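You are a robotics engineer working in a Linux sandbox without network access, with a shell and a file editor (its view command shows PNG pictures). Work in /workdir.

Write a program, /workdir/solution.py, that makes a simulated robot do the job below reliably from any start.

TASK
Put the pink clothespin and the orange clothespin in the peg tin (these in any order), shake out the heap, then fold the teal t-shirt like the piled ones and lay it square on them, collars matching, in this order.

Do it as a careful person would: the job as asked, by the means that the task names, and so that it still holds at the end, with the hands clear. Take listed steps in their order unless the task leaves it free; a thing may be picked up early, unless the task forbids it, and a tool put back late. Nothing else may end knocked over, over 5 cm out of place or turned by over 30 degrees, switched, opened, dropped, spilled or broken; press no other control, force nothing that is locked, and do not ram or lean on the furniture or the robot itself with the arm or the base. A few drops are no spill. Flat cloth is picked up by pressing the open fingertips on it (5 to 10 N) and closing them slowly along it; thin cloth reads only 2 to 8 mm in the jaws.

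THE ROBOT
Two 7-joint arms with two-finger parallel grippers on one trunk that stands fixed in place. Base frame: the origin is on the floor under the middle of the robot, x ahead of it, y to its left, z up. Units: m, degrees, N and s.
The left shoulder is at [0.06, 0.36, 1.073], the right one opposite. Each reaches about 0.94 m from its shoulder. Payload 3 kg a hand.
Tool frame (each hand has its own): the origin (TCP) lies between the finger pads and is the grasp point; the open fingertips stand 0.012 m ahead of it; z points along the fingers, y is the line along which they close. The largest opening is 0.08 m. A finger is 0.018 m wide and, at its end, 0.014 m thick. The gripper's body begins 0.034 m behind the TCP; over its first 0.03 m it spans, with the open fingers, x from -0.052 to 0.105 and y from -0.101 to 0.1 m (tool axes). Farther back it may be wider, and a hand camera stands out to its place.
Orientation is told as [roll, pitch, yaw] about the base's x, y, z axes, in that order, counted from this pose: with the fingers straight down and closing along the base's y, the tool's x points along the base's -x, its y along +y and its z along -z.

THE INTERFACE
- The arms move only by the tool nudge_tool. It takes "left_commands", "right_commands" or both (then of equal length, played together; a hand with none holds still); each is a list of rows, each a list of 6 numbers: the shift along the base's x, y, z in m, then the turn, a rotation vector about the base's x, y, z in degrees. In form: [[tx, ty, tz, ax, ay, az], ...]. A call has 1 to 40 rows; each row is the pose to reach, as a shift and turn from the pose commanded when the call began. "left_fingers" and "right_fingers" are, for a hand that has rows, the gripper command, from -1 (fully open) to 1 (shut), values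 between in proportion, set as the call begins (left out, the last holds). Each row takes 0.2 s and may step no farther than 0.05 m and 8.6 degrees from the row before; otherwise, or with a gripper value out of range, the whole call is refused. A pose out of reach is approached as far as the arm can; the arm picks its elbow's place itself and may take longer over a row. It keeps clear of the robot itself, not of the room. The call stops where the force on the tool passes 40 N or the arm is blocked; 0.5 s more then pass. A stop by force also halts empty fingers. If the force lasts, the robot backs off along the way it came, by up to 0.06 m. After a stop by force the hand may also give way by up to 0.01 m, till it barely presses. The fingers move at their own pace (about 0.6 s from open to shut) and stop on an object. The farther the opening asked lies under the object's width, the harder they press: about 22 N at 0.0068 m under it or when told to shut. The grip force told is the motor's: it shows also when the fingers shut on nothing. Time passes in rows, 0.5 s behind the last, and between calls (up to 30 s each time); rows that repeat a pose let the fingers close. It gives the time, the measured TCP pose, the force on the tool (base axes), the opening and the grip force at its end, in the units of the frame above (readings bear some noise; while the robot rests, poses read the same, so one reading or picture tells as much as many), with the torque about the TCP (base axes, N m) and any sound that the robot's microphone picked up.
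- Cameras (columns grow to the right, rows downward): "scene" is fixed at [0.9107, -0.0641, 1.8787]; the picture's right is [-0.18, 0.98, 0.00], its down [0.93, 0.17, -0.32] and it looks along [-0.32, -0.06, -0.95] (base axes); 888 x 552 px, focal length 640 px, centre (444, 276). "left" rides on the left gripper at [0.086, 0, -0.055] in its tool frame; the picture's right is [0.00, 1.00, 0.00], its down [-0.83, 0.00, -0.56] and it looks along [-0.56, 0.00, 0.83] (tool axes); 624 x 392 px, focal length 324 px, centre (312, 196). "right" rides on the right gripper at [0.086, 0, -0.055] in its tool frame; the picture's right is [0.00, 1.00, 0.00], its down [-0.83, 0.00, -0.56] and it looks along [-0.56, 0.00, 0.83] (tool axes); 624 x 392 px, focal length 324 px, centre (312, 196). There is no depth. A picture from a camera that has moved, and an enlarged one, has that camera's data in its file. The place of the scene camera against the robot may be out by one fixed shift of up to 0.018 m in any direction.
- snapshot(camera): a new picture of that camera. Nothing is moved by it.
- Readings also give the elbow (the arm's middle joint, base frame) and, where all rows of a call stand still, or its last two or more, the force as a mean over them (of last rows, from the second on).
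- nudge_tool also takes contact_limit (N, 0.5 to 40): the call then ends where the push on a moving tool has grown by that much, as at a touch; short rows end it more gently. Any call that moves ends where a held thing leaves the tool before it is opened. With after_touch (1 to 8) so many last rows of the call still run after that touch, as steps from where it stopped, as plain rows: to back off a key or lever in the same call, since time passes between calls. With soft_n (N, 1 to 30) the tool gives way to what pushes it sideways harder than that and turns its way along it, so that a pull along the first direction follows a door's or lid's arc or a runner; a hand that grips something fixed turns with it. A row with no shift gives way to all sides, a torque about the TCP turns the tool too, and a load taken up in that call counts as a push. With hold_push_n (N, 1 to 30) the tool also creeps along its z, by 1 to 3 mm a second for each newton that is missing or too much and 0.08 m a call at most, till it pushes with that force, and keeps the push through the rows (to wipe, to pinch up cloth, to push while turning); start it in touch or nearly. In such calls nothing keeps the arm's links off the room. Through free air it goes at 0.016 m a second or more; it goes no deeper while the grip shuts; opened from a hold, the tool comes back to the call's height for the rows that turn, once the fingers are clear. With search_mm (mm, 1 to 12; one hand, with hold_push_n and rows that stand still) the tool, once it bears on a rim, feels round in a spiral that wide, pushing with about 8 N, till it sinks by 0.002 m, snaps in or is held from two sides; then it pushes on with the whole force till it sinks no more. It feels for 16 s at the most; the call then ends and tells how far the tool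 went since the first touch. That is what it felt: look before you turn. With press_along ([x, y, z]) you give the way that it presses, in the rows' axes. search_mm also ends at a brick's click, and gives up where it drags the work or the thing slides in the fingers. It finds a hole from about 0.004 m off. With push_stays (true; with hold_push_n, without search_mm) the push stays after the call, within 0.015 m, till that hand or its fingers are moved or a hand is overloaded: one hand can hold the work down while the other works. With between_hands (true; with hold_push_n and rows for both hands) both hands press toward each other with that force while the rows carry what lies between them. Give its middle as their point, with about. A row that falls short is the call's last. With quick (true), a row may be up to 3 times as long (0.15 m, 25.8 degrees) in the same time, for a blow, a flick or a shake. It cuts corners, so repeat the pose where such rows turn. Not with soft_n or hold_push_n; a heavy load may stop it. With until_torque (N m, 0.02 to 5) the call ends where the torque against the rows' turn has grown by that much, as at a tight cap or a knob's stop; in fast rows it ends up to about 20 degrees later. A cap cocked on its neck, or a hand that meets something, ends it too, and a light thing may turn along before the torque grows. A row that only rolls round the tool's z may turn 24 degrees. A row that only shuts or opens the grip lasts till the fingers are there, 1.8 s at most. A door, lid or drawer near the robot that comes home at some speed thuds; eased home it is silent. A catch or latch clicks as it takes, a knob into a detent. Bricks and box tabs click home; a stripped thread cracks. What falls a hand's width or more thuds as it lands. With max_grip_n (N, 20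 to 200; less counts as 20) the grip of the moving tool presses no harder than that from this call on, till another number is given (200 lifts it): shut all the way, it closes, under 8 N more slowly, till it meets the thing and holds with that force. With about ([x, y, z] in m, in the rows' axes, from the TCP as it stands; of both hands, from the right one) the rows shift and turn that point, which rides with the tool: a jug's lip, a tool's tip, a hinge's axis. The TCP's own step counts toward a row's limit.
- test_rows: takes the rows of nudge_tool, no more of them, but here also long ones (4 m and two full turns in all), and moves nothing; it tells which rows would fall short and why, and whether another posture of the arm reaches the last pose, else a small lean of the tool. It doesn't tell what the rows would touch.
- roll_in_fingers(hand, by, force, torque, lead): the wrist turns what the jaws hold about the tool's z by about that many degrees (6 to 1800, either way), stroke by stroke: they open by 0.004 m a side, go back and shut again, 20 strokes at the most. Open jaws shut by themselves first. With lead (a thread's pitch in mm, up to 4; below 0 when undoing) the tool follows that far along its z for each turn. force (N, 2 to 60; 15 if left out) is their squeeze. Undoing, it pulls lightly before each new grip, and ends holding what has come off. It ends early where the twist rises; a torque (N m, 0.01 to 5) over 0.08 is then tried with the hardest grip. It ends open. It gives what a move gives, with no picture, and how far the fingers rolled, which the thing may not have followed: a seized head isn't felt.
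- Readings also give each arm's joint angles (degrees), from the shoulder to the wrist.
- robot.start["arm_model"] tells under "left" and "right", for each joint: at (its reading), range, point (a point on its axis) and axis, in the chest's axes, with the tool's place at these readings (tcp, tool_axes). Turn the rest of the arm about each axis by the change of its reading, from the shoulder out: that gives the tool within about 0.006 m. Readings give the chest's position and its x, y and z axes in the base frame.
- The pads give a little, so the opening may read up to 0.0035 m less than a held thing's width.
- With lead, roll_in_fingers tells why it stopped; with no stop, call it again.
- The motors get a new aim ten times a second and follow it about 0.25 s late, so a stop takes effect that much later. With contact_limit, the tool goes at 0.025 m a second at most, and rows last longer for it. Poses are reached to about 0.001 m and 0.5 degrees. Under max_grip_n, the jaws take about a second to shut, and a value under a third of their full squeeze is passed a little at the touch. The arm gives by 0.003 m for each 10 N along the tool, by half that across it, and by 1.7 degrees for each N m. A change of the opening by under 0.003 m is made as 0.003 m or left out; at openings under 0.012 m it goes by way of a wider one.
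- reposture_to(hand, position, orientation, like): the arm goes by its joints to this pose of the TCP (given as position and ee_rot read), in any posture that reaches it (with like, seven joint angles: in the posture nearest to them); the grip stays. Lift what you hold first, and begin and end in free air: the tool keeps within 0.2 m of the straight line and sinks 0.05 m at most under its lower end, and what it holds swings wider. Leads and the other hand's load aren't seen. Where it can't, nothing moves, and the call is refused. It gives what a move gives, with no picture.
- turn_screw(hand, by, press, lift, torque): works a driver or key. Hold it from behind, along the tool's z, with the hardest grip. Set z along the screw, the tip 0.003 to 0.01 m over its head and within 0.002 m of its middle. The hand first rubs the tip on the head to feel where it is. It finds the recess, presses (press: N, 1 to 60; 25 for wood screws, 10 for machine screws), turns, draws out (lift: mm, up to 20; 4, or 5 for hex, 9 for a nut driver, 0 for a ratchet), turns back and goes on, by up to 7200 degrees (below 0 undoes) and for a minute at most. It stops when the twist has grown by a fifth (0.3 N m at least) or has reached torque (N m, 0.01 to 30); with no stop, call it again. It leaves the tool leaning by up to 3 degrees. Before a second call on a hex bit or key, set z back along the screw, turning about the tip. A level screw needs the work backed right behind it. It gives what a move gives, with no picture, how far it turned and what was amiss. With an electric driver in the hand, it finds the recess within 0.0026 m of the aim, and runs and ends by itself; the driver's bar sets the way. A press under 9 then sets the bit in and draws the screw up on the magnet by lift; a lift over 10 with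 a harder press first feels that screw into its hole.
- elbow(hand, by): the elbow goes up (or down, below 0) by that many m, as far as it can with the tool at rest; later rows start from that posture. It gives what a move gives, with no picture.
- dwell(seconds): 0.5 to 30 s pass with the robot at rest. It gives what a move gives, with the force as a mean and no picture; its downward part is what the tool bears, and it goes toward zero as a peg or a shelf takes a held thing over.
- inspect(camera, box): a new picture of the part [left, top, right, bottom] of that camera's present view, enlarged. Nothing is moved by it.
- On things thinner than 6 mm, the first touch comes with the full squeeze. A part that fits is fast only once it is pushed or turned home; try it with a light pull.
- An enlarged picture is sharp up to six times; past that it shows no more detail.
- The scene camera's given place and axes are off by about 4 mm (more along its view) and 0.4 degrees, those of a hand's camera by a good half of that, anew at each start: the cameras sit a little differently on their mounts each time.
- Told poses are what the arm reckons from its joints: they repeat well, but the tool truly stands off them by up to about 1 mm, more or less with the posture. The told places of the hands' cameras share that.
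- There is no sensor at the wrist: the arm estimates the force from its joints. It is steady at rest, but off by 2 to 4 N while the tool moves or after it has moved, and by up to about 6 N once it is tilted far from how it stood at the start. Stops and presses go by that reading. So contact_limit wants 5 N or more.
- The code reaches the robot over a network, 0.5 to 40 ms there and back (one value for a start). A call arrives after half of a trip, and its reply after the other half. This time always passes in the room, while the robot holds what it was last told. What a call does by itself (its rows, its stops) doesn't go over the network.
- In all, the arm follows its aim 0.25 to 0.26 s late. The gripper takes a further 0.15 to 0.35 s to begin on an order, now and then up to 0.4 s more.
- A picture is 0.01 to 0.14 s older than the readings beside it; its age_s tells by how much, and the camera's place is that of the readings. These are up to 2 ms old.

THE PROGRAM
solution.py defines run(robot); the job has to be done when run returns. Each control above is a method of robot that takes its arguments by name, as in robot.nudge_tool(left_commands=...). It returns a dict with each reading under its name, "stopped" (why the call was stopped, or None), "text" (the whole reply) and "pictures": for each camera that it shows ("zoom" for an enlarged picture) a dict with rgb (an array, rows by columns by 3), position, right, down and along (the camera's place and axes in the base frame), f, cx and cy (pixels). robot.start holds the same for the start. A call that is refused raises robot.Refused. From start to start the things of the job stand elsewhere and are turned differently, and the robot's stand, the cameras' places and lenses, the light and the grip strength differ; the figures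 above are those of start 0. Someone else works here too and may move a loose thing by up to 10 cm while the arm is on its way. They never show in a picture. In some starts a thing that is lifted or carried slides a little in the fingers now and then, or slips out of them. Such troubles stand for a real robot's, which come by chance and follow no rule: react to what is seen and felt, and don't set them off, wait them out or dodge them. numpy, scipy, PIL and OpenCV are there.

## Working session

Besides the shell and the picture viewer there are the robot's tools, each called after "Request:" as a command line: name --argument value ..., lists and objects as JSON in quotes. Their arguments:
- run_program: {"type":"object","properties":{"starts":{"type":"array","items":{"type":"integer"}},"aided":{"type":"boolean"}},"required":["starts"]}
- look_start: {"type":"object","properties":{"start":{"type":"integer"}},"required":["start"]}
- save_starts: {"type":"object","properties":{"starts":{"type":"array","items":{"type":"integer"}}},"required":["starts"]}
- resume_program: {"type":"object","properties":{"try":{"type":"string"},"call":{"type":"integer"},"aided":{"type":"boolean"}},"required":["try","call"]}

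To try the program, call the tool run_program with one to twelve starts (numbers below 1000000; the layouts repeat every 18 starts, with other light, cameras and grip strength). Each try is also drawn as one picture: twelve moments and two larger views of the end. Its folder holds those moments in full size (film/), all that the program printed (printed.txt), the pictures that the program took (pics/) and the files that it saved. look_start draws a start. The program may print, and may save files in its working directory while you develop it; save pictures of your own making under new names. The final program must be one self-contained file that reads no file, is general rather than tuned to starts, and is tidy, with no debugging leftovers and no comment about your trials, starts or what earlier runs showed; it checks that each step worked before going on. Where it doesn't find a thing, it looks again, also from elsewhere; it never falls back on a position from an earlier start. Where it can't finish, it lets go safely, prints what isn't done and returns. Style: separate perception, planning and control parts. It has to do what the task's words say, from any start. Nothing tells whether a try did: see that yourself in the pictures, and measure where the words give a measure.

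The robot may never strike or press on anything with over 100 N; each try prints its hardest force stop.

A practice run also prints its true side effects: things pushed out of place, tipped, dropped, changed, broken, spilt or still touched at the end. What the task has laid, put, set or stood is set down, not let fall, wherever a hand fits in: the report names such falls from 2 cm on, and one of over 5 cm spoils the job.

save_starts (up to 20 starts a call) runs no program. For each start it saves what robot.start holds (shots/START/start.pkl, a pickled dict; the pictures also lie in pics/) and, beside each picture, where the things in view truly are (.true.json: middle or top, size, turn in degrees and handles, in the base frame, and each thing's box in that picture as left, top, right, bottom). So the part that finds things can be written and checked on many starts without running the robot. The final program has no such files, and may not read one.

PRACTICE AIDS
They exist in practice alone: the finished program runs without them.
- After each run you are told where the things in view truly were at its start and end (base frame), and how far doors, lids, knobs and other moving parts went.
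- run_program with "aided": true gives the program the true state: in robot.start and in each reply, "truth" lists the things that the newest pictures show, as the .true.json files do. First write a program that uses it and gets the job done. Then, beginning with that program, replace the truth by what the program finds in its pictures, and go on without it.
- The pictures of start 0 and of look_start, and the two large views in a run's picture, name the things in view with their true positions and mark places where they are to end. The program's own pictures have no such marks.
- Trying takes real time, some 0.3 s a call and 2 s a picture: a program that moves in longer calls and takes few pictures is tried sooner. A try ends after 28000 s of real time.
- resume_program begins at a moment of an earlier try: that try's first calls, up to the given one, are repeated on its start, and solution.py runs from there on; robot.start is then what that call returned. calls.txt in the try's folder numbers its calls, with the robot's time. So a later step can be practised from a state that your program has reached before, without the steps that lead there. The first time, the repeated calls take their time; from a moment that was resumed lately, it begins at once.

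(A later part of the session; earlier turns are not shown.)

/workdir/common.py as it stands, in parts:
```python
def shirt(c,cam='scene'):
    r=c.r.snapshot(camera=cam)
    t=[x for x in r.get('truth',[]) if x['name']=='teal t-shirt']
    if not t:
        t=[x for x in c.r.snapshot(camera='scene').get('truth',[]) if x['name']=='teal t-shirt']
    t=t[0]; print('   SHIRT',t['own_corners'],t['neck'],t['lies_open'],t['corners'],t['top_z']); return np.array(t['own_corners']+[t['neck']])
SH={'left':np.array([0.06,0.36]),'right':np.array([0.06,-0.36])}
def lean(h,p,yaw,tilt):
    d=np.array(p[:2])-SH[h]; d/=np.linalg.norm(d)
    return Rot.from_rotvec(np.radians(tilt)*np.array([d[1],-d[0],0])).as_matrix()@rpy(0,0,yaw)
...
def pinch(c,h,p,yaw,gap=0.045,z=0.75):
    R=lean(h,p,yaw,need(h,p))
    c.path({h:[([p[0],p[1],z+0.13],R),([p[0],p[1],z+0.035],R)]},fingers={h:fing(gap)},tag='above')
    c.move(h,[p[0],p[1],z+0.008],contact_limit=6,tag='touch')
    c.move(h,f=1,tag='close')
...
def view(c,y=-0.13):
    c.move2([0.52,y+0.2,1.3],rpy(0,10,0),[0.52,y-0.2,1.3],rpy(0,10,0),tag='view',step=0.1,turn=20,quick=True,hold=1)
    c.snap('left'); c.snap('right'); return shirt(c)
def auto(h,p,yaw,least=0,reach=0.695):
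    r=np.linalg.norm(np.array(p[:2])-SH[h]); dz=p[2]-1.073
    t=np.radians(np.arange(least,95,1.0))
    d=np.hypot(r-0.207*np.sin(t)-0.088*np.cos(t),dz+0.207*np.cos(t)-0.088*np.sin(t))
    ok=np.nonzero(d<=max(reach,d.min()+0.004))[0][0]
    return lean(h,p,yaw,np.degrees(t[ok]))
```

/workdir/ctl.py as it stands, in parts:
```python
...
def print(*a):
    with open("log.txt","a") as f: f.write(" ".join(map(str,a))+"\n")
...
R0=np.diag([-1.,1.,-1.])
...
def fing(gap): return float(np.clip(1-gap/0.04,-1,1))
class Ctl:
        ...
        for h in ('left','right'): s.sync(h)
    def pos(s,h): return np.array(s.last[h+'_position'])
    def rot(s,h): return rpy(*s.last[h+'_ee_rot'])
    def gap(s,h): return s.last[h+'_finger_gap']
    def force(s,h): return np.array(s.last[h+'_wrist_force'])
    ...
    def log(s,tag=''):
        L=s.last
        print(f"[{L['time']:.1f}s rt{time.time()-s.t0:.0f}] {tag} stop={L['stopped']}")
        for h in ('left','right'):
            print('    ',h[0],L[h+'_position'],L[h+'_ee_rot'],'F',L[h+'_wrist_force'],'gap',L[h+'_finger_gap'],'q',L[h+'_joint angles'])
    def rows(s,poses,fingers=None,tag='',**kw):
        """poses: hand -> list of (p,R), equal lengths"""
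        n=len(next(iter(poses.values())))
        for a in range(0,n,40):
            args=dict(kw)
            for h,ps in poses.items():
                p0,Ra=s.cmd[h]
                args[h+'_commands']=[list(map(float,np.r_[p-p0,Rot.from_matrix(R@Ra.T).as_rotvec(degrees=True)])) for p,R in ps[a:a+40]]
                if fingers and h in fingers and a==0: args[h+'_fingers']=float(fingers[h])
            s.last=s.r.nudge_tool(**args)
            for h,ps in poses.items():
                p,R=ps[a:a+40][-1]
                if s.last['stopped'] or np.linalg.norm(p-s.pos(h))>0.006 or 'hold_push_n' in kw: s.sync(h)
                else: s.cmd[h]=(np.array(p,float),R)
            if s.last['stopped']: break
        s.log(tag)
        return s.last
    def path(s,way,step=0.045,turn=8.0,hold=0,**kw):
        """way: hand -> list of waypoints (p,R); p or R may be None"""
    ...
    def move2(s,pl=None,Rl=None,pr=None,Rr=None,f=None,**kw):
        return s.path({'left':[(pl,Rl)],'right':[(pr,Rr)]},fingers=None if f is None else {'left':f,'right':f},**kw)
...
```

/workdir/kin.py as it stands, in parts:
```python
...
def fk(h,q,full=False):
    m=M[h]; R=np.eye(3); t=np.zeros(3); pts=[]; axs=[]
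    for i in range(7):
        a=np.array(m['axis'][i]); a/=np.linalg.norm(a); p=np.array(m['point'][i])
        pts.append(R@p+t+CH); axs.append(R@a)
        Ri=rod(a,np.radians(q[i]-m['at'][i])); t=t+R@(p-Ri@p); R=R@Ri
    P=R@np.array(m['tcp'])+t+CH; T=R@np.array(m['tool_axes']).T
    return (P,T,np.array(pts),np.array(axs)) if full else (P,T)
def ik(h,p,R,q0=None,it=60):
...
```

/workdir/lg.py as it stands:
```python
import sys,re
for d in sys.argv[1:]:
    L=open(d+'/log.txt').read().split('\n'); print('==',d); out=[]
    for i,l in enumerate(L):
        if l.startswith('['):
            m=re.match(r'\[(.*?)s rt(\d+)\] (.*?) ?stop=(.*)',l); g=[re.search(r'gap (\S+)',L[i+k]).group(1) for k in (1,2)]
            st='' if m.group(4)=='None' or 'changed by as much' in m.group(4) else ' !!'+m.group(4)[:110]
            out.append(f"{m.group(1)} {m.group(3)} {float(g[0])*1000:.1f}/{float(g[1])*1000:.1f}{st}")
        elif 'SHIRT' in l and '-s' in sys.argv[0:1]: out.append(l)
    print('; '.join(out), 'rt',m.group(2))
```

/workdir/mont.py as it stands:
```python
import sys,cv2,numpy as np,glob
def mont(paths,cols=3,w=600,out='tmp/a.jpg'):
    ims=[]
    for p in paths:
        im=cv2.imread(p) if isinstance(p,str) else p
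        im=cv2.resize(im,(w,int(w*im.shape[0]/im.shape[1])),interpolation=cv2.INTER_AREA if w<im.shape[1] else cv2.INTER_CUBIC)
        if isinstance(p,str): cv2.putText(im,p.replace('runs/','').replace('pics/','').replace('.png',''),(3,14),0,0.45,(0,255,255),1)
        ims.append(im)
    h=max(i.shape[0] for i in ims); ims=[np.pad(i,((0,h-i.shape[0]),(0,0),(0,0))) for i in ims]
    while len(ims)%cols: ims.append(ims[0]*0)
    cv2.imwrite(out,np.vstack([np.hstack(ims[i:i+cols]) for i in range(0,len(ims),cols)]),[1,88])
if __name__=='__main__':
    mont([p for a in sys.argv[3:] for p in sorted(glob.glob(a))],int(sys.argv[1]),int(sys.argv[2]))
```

```bash
cd /workdir; ls runs/006_start17/pics | grep png | tr '\n' ' '; python3 mont.py 4 430 'runs/006_start17/pics/0[1-9]*.png' 'runs/006_start0/pics/009*.png'  'runs/006_start11/pics/009*.png'
```

```text
000_left.png 000_right.png 000_scene.png 009_right.png 020_left.png 026_scene.png 028_scene.png 030_scene.png 035_left.png 036_right.png 037_scene.png 044_left.png 045_right.png 047_scene.png 049_scene.png 051_scene.png 052_left.png 053_right.png 058_left.png 059_right.png 060_scene.png 
```

View /workdir/tmp/a.jpg

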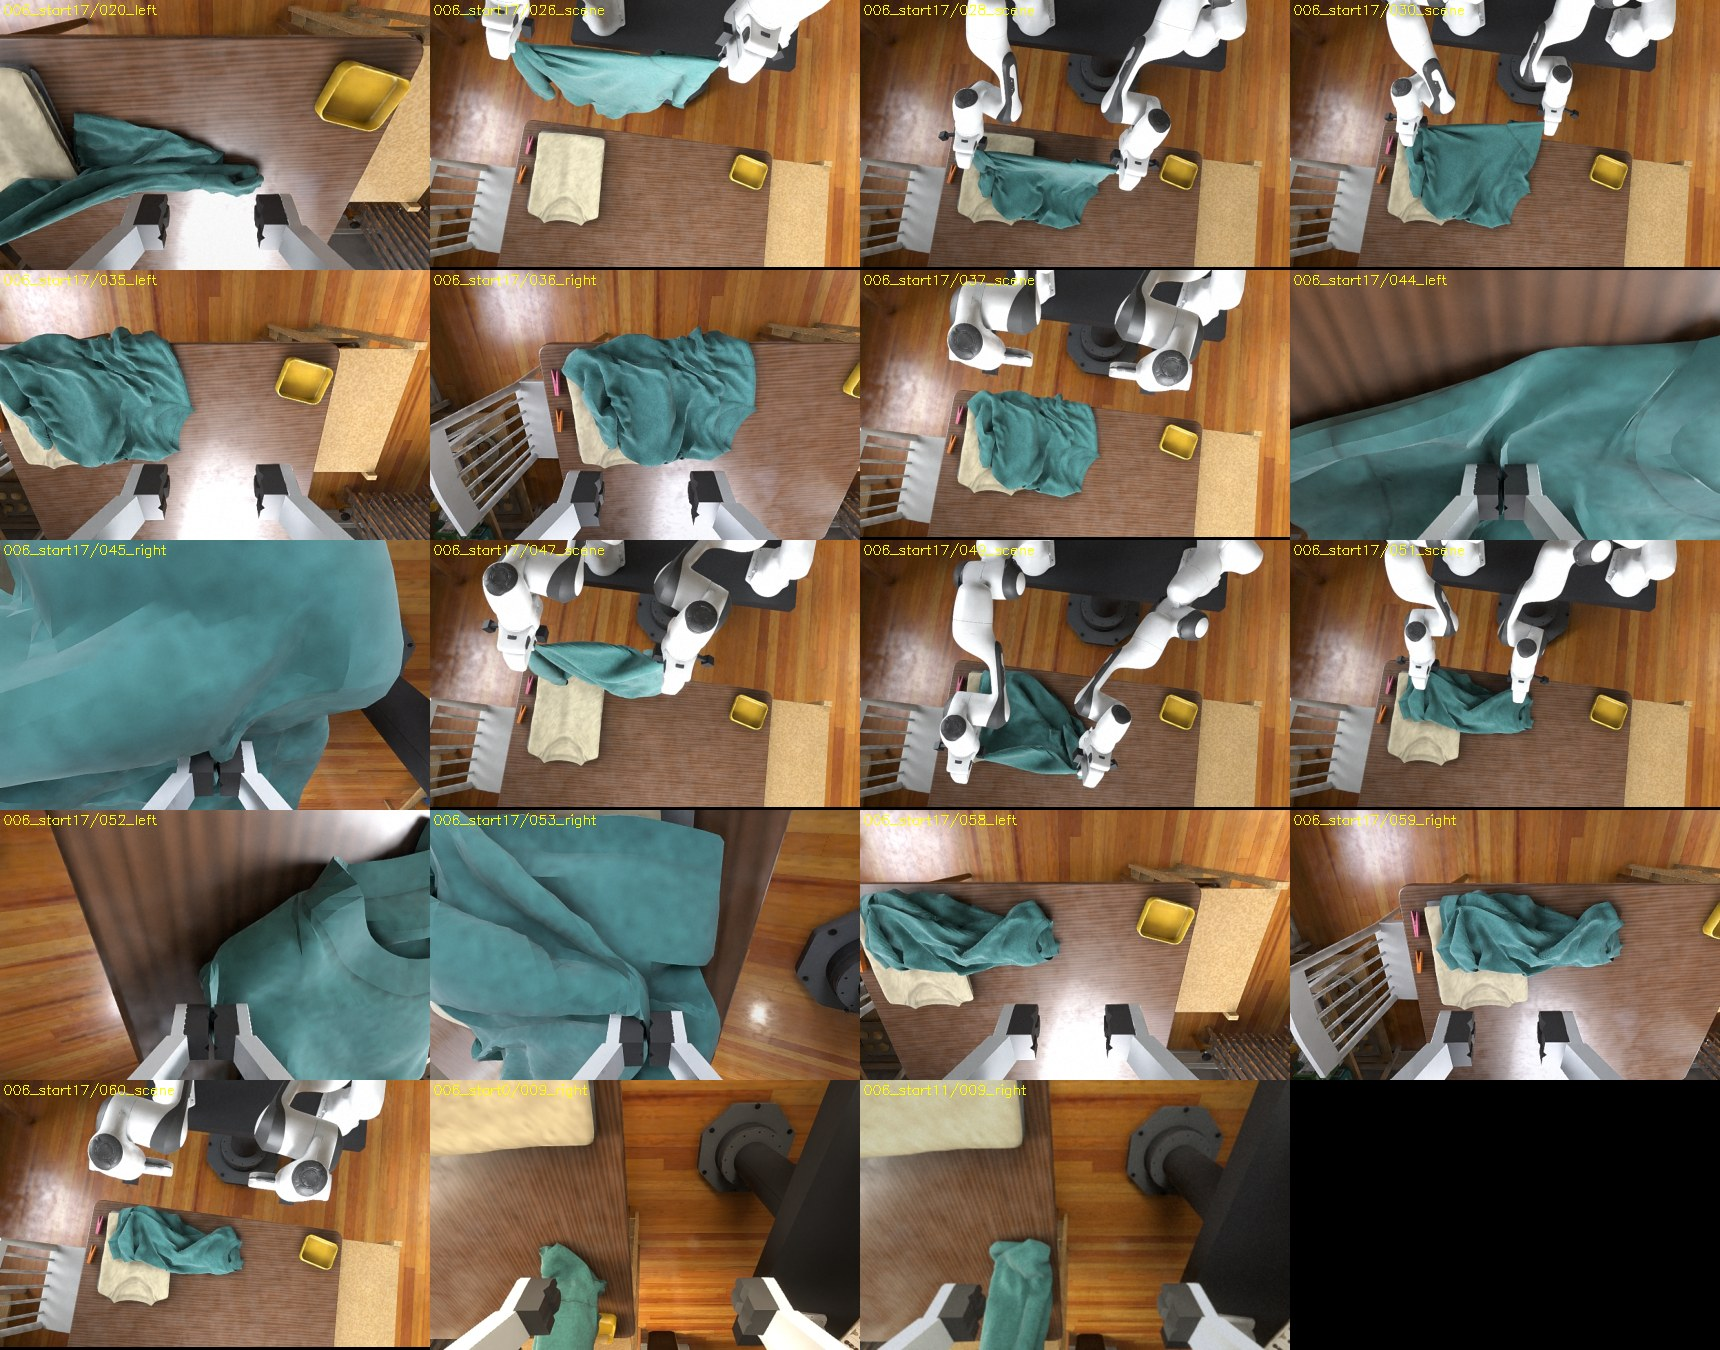

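```bash
cd /workdir; python3 - <<'EOF'
s=open('ctl.py').read()
s=s.replace('''        n=len(next(iter(poses.values())))
        for a in range(0,n,40):''','''        k=3 if kw.get('quick') else 1
        fine={h:[] for h in poses}; cur=dict(s.cmd)
        for i in range(len(next(iter(poses.values())))):
            m=1
            for h in poses:
                p,R=poses[h][i]; a=np.linalg.norm(Rot.from_matrix(R@cur[h][1].T).as_rotvec(degrees=True))
                m=max(m,int(np.ceil(np.linalg.norm(p-cur[h][0])/(0.0497*k))),int(np.ceil(a/(8.55*k))))
            if m>1: print('   split row',i,m)
            for h in poses:
                p,R=poses[h][i]; p0,Ra=cur[h]; rv=Rot.from_matrix(R@Ra.T).as_rotvec()
                fine[h]+=[(p0+(p-p0)*j/m,Rot.from_rotvec(rv*j/m).as_matrix()@Ra) for j in range(1,m+1)]; cur[h]=(p,R)
        poses=fine
        n=len(next(iter(poses.values())))
        for a in range(0,n,40):''')
open('ctl.py','w').write(s)
EOF
cat > mock.py <<'EOF'
import sys,runpy,numpy as np,pickle,os
from kin import *
from ctl import R0
class Refused(Exception): pass
class Mock:
    Refused=Refused
    def __init__(s,n=7,q=None,K=None):
        s.start=pickle.load(open(f'/workdir/shots/{n}/start.pkl','rb')); s.t=0
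        s.q={h:np.array(q[h] if q else s.start[h+'_joint angles'],float) for h in ('left','right')}
        s.cmd={h:fk(h,s.q[h]) for h in s.q}; s.gap={h:0.08 for h in s.q}
        K=K or [[0.58,-0.47,0.79],[1.02,-0.47,0.75],[1.13,0.06,0.75],[0.52,0.06,0.72],[0.8,0.2,0.75]]
        s.truth=[{'name':'teal t-shirt','own_corners':K[:4],'neck':K[4],'lies_open':1,'corners':[],'top_z':0,'centre':[0.73,0,0.79]}]
        s.start['truth']=s.truth
        if q: s.start.update(s.reply())
    def reply(s):
        d=dict(s.start); d.update(time=s.t,stopped=None,truth=s.truth)
        for h in s.q:
            P,T=fk(h,s.q[h]); d[h+'_position']=list(P.round(4)); d[h+'_ee_rot']=list(Rot.from_matrix(T@R0).as_euler('xyz',degrees=True)); d[h+'_joint angles']=list(s.q[h].round()); d[h+'_finger_gap']=s.gap[h]
        return d
    def snapshot(s,camera): return s.reply()
    def dwell(s,seconds): s.t+=seconds; return s.reply()
    def nudge_tool(s,quick=False,**a):
        k=3 if quick else 1; s.n=getattr(s,'n',0)+1
        for h in s.q:
            if h+'_commands' not in a: continue
            rows=np.array(a[h+'_commands']); assert 1<=len(rows)<=40
            if h+'_fingers' in a: s.gap[h]=max(0.003,(1-a[h+'_fingers'])*0.04)
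            p0,Ra=s.cmd[h]; prev=np.zeros(6); worst=0; dq=0
            for r in rows:
                assert np.linalg.norm(r[:3]-prev[:3])<=0.05*k+1e-9
                assert (Rot.from_rotvec(r[3:],degrees=True)*Rot.from_rotvec(prev[3:],degrees=True).inv()).magnitude()<=np.radians(8.6*k)
                prev=r; s.cmd[h]=(p0+r[:3],Rot.from_rotvec(r[3:],degrees=True).as_matrix()@Ra)
                q,e,an=ik(h,*s.cmd[h],s.q[h]); dq=max(dq,np.abs(q-s.q[h]).max()); s.q[h]=q; worst=max(worst,e)
            if worst>0.002 or dq>25: print('call',s.n,h,'short %.3f'%worst,'dq %.0f'%dq,s.cmd[h][0].round(3),s.q[h].round())
        s.t+=0.5+0.2*len(rows); return s.reply()
if __name__=='__main__':
    q=eval(sys.argv[2]) if len(sys.argv)>2 else None
    m=Mock(int(sys.argv[1]),q and {'left':q[0],'right':q[1]})
    os.chdir('/workdir/tmp'); open('log.txt','w')
    runpy.run_path('/workdir/solution.py')['run'](m); print('time',m.t); os.system('grep split log.txt')
EOF
cat > exp.py <<'EOF'
def run(robot):
    c=Ctl(robot)
    yl,yr=0.045,-0.47
    def both(x,z,dz=0.07,least=35):
        a=np.array([x,yl,z+dz/2]); b=np.array([x,yr,z-dz/2]); return (a,auto('left',a,-90,least,0.675)),(b,auto('right',b,90,least,0.675))
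    def play(tr,tag,quick=True):
        rows=[both(*r) for r in tr]
        c.rows({'left':[r[0] for r in rows],'right':[r[1] for r in rows]},quick=quick,tag=tag)
    def goto(x,z,hold=0):
        a,b=both(x,z); c.path({'left':[a],'right':[b]},hold=hold,tag='goto')
    goto(0.36,1.43,4); shirt(c)
    play([(0.49,1.43),(0.63,1.43),(0.76,1.43)],'fwd'); shirt(c)
    goto(0.36,1.43,4); shirt(c)
    play([(0.49,1.43),(0.63,1.43),(0.76,1.43),(0.78,1.40),(0.74,1.27),(0.70,1.14),(0.68,1.02)],'fling1'); shirt(c)
    goto(0.70,1.43,4); shirt(c)
    play([(0.57,1.43),(0.44,1.43),(0.34,1.43),(0.47,1.43),(0.61,1.43),(0.75,1.43),(0.78,1.40),(0.74,1.27),(0.70,1.14),(0.68,1.02)],'fling2'); shirt(c)
    goto(0.70,1.43,4); shirt(c)
    play([(0.57,1.43),(0.44,1.43),(0.34,1.43),(0.47,1.43),(0.61,1.43),(0.75,1.43),(0.76,1.29),(0.76,1.15),(0.72,1.02)],'fling3'); shirt(c)
EOF
cat ctl.py common.py exp.py > solution.py; python3 mock.py 7 '[[59.4, -14.3, -25.4, 90.2, -38.8, 57.1, -50.6],[-6.7, -22.2, 3.2, 101.7, 5.5, 45.8, -95.1]]'
```

```text
   split row 2 2
   split row 2 2
   split row 4 2
   split row 5 2
   split row 7 2
   split row 5 2
call 4 left short 0.000 dq 29 [0.68  0.045 1.055] [ 67.  19. -40. 114.  31.  18. -85.]
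call 6 left short 0.000 dq 33 [0.68  0.045 1.055] [ 75.  22. -50. 113.  41.  20. -91.]
call 8 left short 0.000 dq 46 [0.72  0.045 1.055] [ 73.  31. -52. 104.  49.  27. -96.]
call 8 right short 0.000 dq 26 [ 0.72  -0.47   0.985] [  -7.   17.   -2.  124.    3.    4. -102.]
time 21.4
```

```bash
cd /workdir; cat >> common.py <<'EOF'
def soft(h,p,yaw):
    r=np.linalg.norm(np.array(p[:2])-SH[h])
    return lean(h,p,yaw,float(np.clip(50+100*(r-0.7)+100*max(p[2]-1.45,-0.35),15,85)))
EOF
sed -i "s/(a,auto('left',a,-90,least,0.675)),(b,auto('right',b,90,least,0.675))/(a,soft('left',a,-90)),(b,soft('right',b,90))/" exp.py
cat ctl.py common.py exp.py > solution.py; python3 mock.py 7 '[[59.4, -14.3, -25.4, 90.2, -38.8, 57.1, -50.6],[-6.7, -22.2, 3.2, 101.7, 5.5, 45.8, -95.1]]'; cut -c1-200 tmp/log.txt | grep -v SHIRT | tail -9
```

```text
call 4 left short 0.000 dq 32 [0.68  0.045 1.055] [ 68.  27. -48.  99.  26.  50. -79.]
call 6 left short 0.000 dq 46 [0.68  0.045 1.055] [ 75.  31. -56.  98.  33.  52. -82.]
call 8 left short 0.000 dq 55 [0.72  0.045 1.055] [ 69.  36. -55.  91.  38.  52. -86.]
time 20.200000000000003
[14.6s rt0] fling2 stop=None
     l [np.float64(0.68), np.float64(0.045), np.float64(1.055)] [np.float64(13.435430661690711), np.float64(-6.732676047732693), np.float64(-90.79396783879409)] F [0.0, 0.0, 0.0] gap 0.08 q [np.float6
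     r [np.float64(0.6799), np.float64(-0.47), np.float64(0.985)] [np.float64(-14.780280668840437), np.float64(2.5914896997510124), np.float64(89.6637864622348)] F [0.0, 0.0, 0.0] gap 0.08 q [np.float
[17.9s rt0] goto stop=None
     l [np.float64(0.7), np.float64(0.045), np.float64(1.4649)] [np.float64(49.802007365806375), np.float64(-20.603405497096112), np.float64(-99.6486450672576)] F [0.0, 0.0, 0.0] gap 0.08 q [np.float6
     r [np.float64(0.6999), np.float64(-0.47), np.float64(1.395)] [np.float64(-39.03082888446642), np.float64(6.177469421200388), np.float64(87.80874879388068)] F [0.0, 0.0, 0.0] gap 0.08 q [np.float6
[20.2s rt0] fling3 stop=None
     l [np.float64(0.72), np.float64(0.045), np.float64(1.055)] [np.float64(16.46413381716541), np.float64(-7.703710963389471), np.float64(-91.11629870484919)] F [0.0, 0.0, 0.0] gap 0.08 q [np.float64
     r [np.float64(0.7199), np.float64(-0.47), np.float64(0.9849)] [np.float64(-14.80651874871988), np.float64(2.4386551761651485), np.float64(89.68309527327372)] F [0.0, 0.0, 0.0] gap 0.08 q [np.floa
```

Request:
resume_program --try "runs/005_start7" --call 24 --aided true

```text
start 7: the program ran to its end; ended at 74 s after 16 calls; force stops 0; side effects: line tee is still touched; picture: runs/007_start7/film.png
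truly, at the start (base frame, m): pink clothespin middle [0.642, -0.59, 0.758], turned -80.0 degrees; peg tin inside top [0.639, 0.294, 0.754], turned -74.0 degrees; orange clothespin middle [0.75, -0.579, 0.758], turned -81.0 degrees; teal t-shirt middle [0.724, 0.005, 0.791], its own corners (two of the hem, then the upper outer ends) [[0.629, -0.008, 0.759], [0.732, 0.027, 0.751], [0.638, -0.102, 0.758], [0.649, 0.069, 0.751]], the middle of its top edge [0.83, -0.029, 0.754], 12% lying open; folded beige t-shirt middle [0.762, -0.393, 0.779], turned -88.0 degrees; folded grey t-shirt middle [0.769, -0.4, 0.759], turned -91.0 degrees
truly, at the end (base frame, m): peg tin inside top [0.639, 0.294, 0.754], turned -74.0 degrees; teal t-shirt middle [0.825, -0.156, 0.839], its own corners (two of the hem, then the upper outer ends) [[0.73, -0.506, 0.963], [1.018, -0.466, 0.761], [0.82, 0.005, 0.753], [0.723, 0.043, 1.038]], the middle of its top edge [0.85, 0.081, 0.752], 45% lying open; folded beige t-shirt middle [0.762, -0.393, 0.779], turned -88.0 degrees; folded grey t-shirt middle [0.769, -0.4, 0.759], turned -91.0 degrees; peg tin middle [0.639, 0.294, 0.767], turned -74.0 degrees
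truly, parts that move: brown carton back bottom flap turns from 90 (shut) to 0 (open) degrees: 0 at the start, 0 to 0 on the way, 0 at the end; brown carton front bottom flap turns from 90 (shut) to 0 (open) degrees: 0 at the start, 0 to 0 on the way, 0 at the end; brown carton left bottom flap turns from 90 (shut) to 0 (open) degrees: 0 at the start, 0 to 0 on the way, 0 at the end
```

```bash
cd /workdir; python3 lg.py runs/007_start7; grep SHIRT runs/007_start7/log.txt | cut -c1-140;  python3 mont.py 4 400 'runs/007_start7/pics/*scene.png'
```

```text
== runs/007_start7
54.8 goto 4.3/2.7; 56.1 fwd 4.3/2.7; 59.3 goto 4.3/2.7; 61.9 fling1 4.3/2.7; 65.2 goto 4.3/2.5; 68.3 fling2 4.0/2.5; 71.6 goto 4.0/2.5; 74.4 fling3 4.0/2.5 rt 258
   SHIRT [[0.371, -0.506, 1.378], [0.388, -0.445, 0.941], [0.408, -0.08, 0.809], [0.365, 0.044, 1.451]] [0.361, 0.087, 1.107] 0.11 [[0.381, 
   SHIRT [[0.775, -0.505, 1.39], [0.913, -0.453, 0.974], [1.024, -0.042, 0.868], [0.769, 0.043, 1.458]] [0.916, 0.074, 1.151] 0.29 [[0.932, 
   SHIRT [[0.371, -0.507, 1.378], [0.408, -0.455, 0.943], [0.487, -0.071, 0.815], [0.366, 0.044, 1.45]] [0.388, 0.086, 1.105] 0.14 [[0.4, 0.
   SHIRT [[0.69, -0.504, 0.963], [0.894, -0.456, 0.801], [1.046, -0.081, 0.753], [0.683, 0.045, 1.039]] [0.693, 0.015, 0.753] 0.41 [[0.666, 
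   SHIRT [[0.718, -0.504, 1.379], [0.692, -0.456, 0.947], [0.758, -0.058, 0.811], [0.711, 0.042, 1.454]] [0.72, 0.089, 1.113] 0.1 [[0.692, 0
   SHIRT [[0.692, -0.505, 0.964], [0.928, -0.463, 0.801], [1.019, -0.06, 0.751], [0.684, 0.044, 1.039]] [0.75, 0.045, 0.752] 0.44 [[1.018, -
   SHIRT [[0.717, -0.506, 1.381], [0.705, -0.462, 0.947], [0.744, -0.076, 0.813], [0.711, 0.04, 1.452]] [0.708, 0.089, 1.112] 0.1 [[0.746, 0
   SHIRT [[0.73, -0.506, 0.964], [1.018, -0.466, 0.761], [0.82, 0.005, 0.753], [0.723, 0.043, 1.038]] [0.85, 0.081, 0.752] 0.45 [[0.93, 0.08
```

View /workdir/tmp/a.jpg

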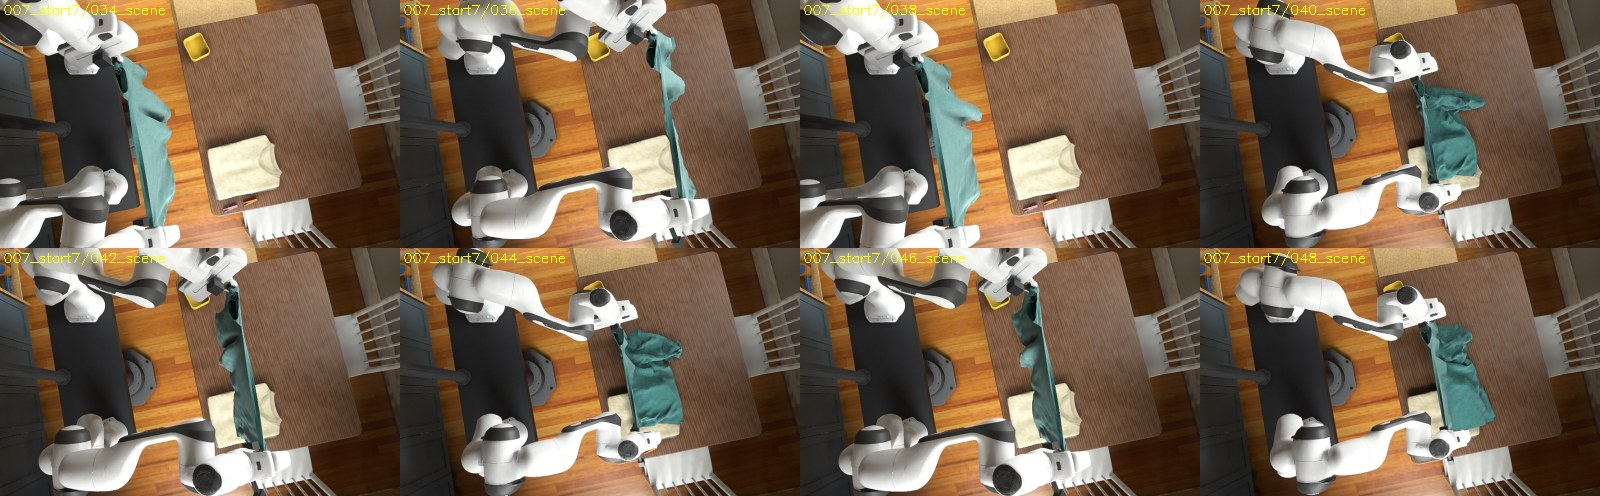

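```bash
cd /workdir; cat > exp.py <<'EOF'
def run(robot):
    c=Ctl(robot)
    pinch(c,'left',[0.632,0.0],-45,gap=0.04)
    yl,yr=0.09,-0.465
    def both(x,z,dz=0.0):
        a=np.array([x,yl,z+dz/2]); b=np.array([x,yr,z-dz/2]); return (a,soft('left',a,-90)),(b,soft('right',b,90))
    def play(tr,tag,quick=True):
        rows=[both(*r) for r in tr]
        c.rows({'left':[r[0] for r in rows],'right':[r[1] for r in rows]},quick=quick,tag=tag)
    def goto(*L,hold=0):
        c.path({'left':[both(*w)[0] for w in L],'right':[both(*w)[1] for w in L]},hold=hold,tag='goto')
    a,b=both(0.6,1.36)
    c.path({'left':[([0.63,0.02,1.0],None),a],'right':[([0.75,-0.42,1.05],None),b]},tag='side')
    c.move2(a[0]+[0,0.04,0],None,b[0]-[0,0.04,0],None,contact_limit=5,tag='taut')
    d=c.pos('left')[1]-c.pos('right')[1]-0.004; yl=yr+d; print('d',d)
    for tr in ([(0.53,1.36),(0.67,1.36),(0.80,1.34),(0.85,1.21),(0.85,1.07),(0.80,0.95)],
               [(0.53,1.36),(0.67,1.36),(0.80,1.36),(0.84,1.33),(0.82,1.20),(0.78,1.07),(0.74,0.95)],
               [(0.53,1.36),(0.67,1.36),(0.80,1.36),(0.82,1.23),(0.78,1.10),(0.72,0.98)]):
        goto((0.6,1.36),(0.40,1.36),hold=4); shirt(c)
        play(tr,'fling'); shirt(c)
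        goto((0.56,0.81,-0.03)); shirt(c)
    c.move2(f=fing(0.04),tag='open')
    goto((0.54,0.92))
    view(c)
EOF
cat ctl.py common.py exp.py > solution.py; python3 mock.py 7 '[[73.3, 5.8, -42.5, 108.9, 4.4, 66.9, 29.4],[-3.5, 37.0, 2.8, 97.0, -3.9, 11.2, -88.3]]'
```

```text
call 7 left short 0.000 dq 31 [0.8   0.166 0.95 ] [ 45.  43. -37.  89.  39.  37. -97.]
call 10 left short 0.000 dq 46 [0.74  0.166 0.95 ] [  58.   40.  -49.  100.   43.   42. -100.]
call 12 left short 0.000 dq 28 [0.4   0.166 1.36 ] [ 149.   46. -148.  111.   31.   96.  -88.]
call 13 left short 0.000 dq 48 [0.72  0.166 0.98 ] [ 150.  -35. -127.  104.  -40.   44.  -49.]
call 17 left short 0.000 dq 40 [0.52 0.07 1.3 ] [ 84.  14. -65.  74.  17. 109.  23.]
time 34.3
```

Request:
resume_program --try "runs/005_start7" --call 19 --aided true

```text
start 7: the program ran to its end; ended at 86 s after 29 calls; force stops 0; side effects: none; picture: runs/008_start7/film.png
truly, at the start (base frame, m): pink clothespin middle [0.642, -0.59, 0.758], turned -80.0 degrees; peg tin inside top [0.639, 0.294, 0.754], turned -74.0 degrees; orange clothespin middle [0.75, -0.579, 0.758], turned -81.0 degrees; teal t-shirt middle [0.724, 0.005, 0.791], its own corners (two of the hem, then the upper outer ends) [[0.629, -0.008, 0.759], [0.732, 0.027, 0.751], [0.638, -0.102, 0.758], [0.649, 0.069, 0.751]], the middle of its top edge [0.83, -0.029, 0.754], 12% lying open; folded beige t-shirt middle [0.762, -0.393, 0.779], turned -88.0 degrees; folded grey t-shirt middle [0.769, -0.4, 0.759], turned -91.0 degrees
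truly, at the end (base frame, m): pink clothespin middle [0.642, -0.59, 0.758], turned -80.0 degrees; peg tin inside top [0.639, 0.294, 0.754], turned -74.0 degrees; orange clothespin middle [0.75, -0.579, 0.758], turned -81.0 degrees; teal t-shirt middle [0.731, -0.128, 0.77], its own corners (two of the hem, then the upper outer ends) [[0.561, -0.488, 0.76], [0.869, -0.452, 0.8], [0.917, 0.046, 0.751], [0.623, 0.031, 0.751]], the middle of its top edge [0.709, 0.16, 0.752], 66% lying open
truly, parts that move: brown carton back bottom flap turns from 90 (shut) to 0 (open) degrees: 0 at the start, 0 to 0 on the way, 0 at the end; brown carton front bottom flap turns from 90 (shut) to 0 (open) degrees: 0 at the start, 0 to 0 on the way, 0 at the end; brown carton left bottom flap turns from 90 (shut) to 0 (open) degrees: 0 at the start, 0 to 0 on the way, 0 at the end
```

```bash
cd /workdir; python3 lg.py runs/008_start7; grep -E 'SHIRT|^d' runs/008_start7/log.txt | cut -c1-140; grep -A2 taut runs/008_start7/log.txt | cut -c1-170;  python3 mont.py 4 420 'runs/008_start7/pics/0[1-9]*.png'
```

```text
== runs/008_start7
41.9 above 39.8/3.0; 43.7 touch 39.8/3.0; 49.2 close 3.5/3.0; 52.8 side 3.2/3.0; 54.5 taut 3.2/3.0; 57.0 goto 3.2/3.0; 59.4 fling 3.2/2.7; 61.3 goto 3.0/2.7; 66.3 goto 3.0/2.7; 68.6 fling 3.0/2.7; 70.4 goto 3.0/2.7; 75.4 goto 3.0/2.5; 77.9 fling 2.7/2.5; 79.7 goto 2.7/2.5; 80.8 open 39.8/39.5; 82.7 goto 39.8/39.5; 85.5 view 39.8/39.5 rt 441
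d 0.5876
   SHIRT [[0.412, -0.501, 1.344], [0.461, -0.434, 0.913], [0.492, 0.069, 0.818], [0.386, 0.032, 1.218]] [0.421, 0.181, 1.159] 0.17 [[0.405, 
   SHIRT [[0.811, -0.5, 0.933], [0.857, -0.426, 0.791], [0.755, 0.085, 0.757], [0.783, 0.033, 0.807]] [0.86, 0.178, 0.76] 0.34 [[0.933, 0.19
   SHIRT [[0.57, -0.501, 0.808], [0.856, -0.426, 0.791], [0.751, 0.087, 0.753], [0.661, 0.03, 0.751]] [0.742, 0.18, 0.752] 0.66 [[0.874, 0.1
   SHIRT [[0.41, -0.502, 1.344], [0.476, -0.439, 0.915], [0.485, 0.07, 0.816], [0.394, 0.035, 1.215]] [0.413, 0.179, 1.157] 0.17 [[0.434, 0.
   SHIRT [[0.752, -0.5, 0.935], [1.022, -0.442, 0.76], [0.997, 0.068, 0.751], [0.728, 0.039, 0.801]] [0.767, 0.173, 0.752] 0.52 [[1.034, 0.0
   SHIRT [[0.571, -0.501, 0.807], [0.989, -0.445, 0.764], [0.996, 0.069, 0.751], [0.659, 0.032, 0.751]] [0.739, 0.177, 0.752] 0.83 [[1.03, 0
   SHIRT [[0.412, -0.502, 1.342], [0.467, -0.453, 0.91], [0.49, 0.067, 0.815], [0.388, 0.034, 1.214]] [0.405, 0.177, 1.156] 0.18 [[0.389, 0.
   SHIRT [[0.732, -0.501, 0.962], [0.869, -0.452, 0.799], [0.917, 0.046, 0.751], [0.677, 0.038, 0.837]] [0.736, 0.162, 0.778] 0.39 [[0.878, 
   SHIRT [[0.571, -0.501, 0.807], [0.869, -0.452, 0.8], [0.917, 0.046, 0.751], [0.625, 0.033, 0.751]] [0.71, 0.16, 0.752] 0.65 [[0.878, 0.13
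   SHIRT [[0.561, -0.488, 0.76], [0.869, -0.452, 0.8], [0.917, 0.046, 0.751], [0.623, 0.031, 0.751]] [0.709, 0.16, 0.752] 0.66 [[0.877, 0.13
[54.5s rt135] taut stop=stopped in row 1 (right hand): the force on the tool changed by as much as was asked; the commanded pose now lies on the row's line, as far along 
     l [0.5997, 0.1093, 1.3592] [28.2, -13.6, -93.4] F [-0.2, -4.1, -0.9] gap 0.0032 q [66.4, -11.7, -36.6, 97.5, -8.8, 61.0, -59.4]
     r [0.6001, -0.4823, 1.3601] [-25.9, 4.7, 89.0] F [-0.4, 3.6, -1.5] gap 0.003 q [-18.9, -13.8, 4.8, 100.0, 2.9, 67.5, -104.5]
```

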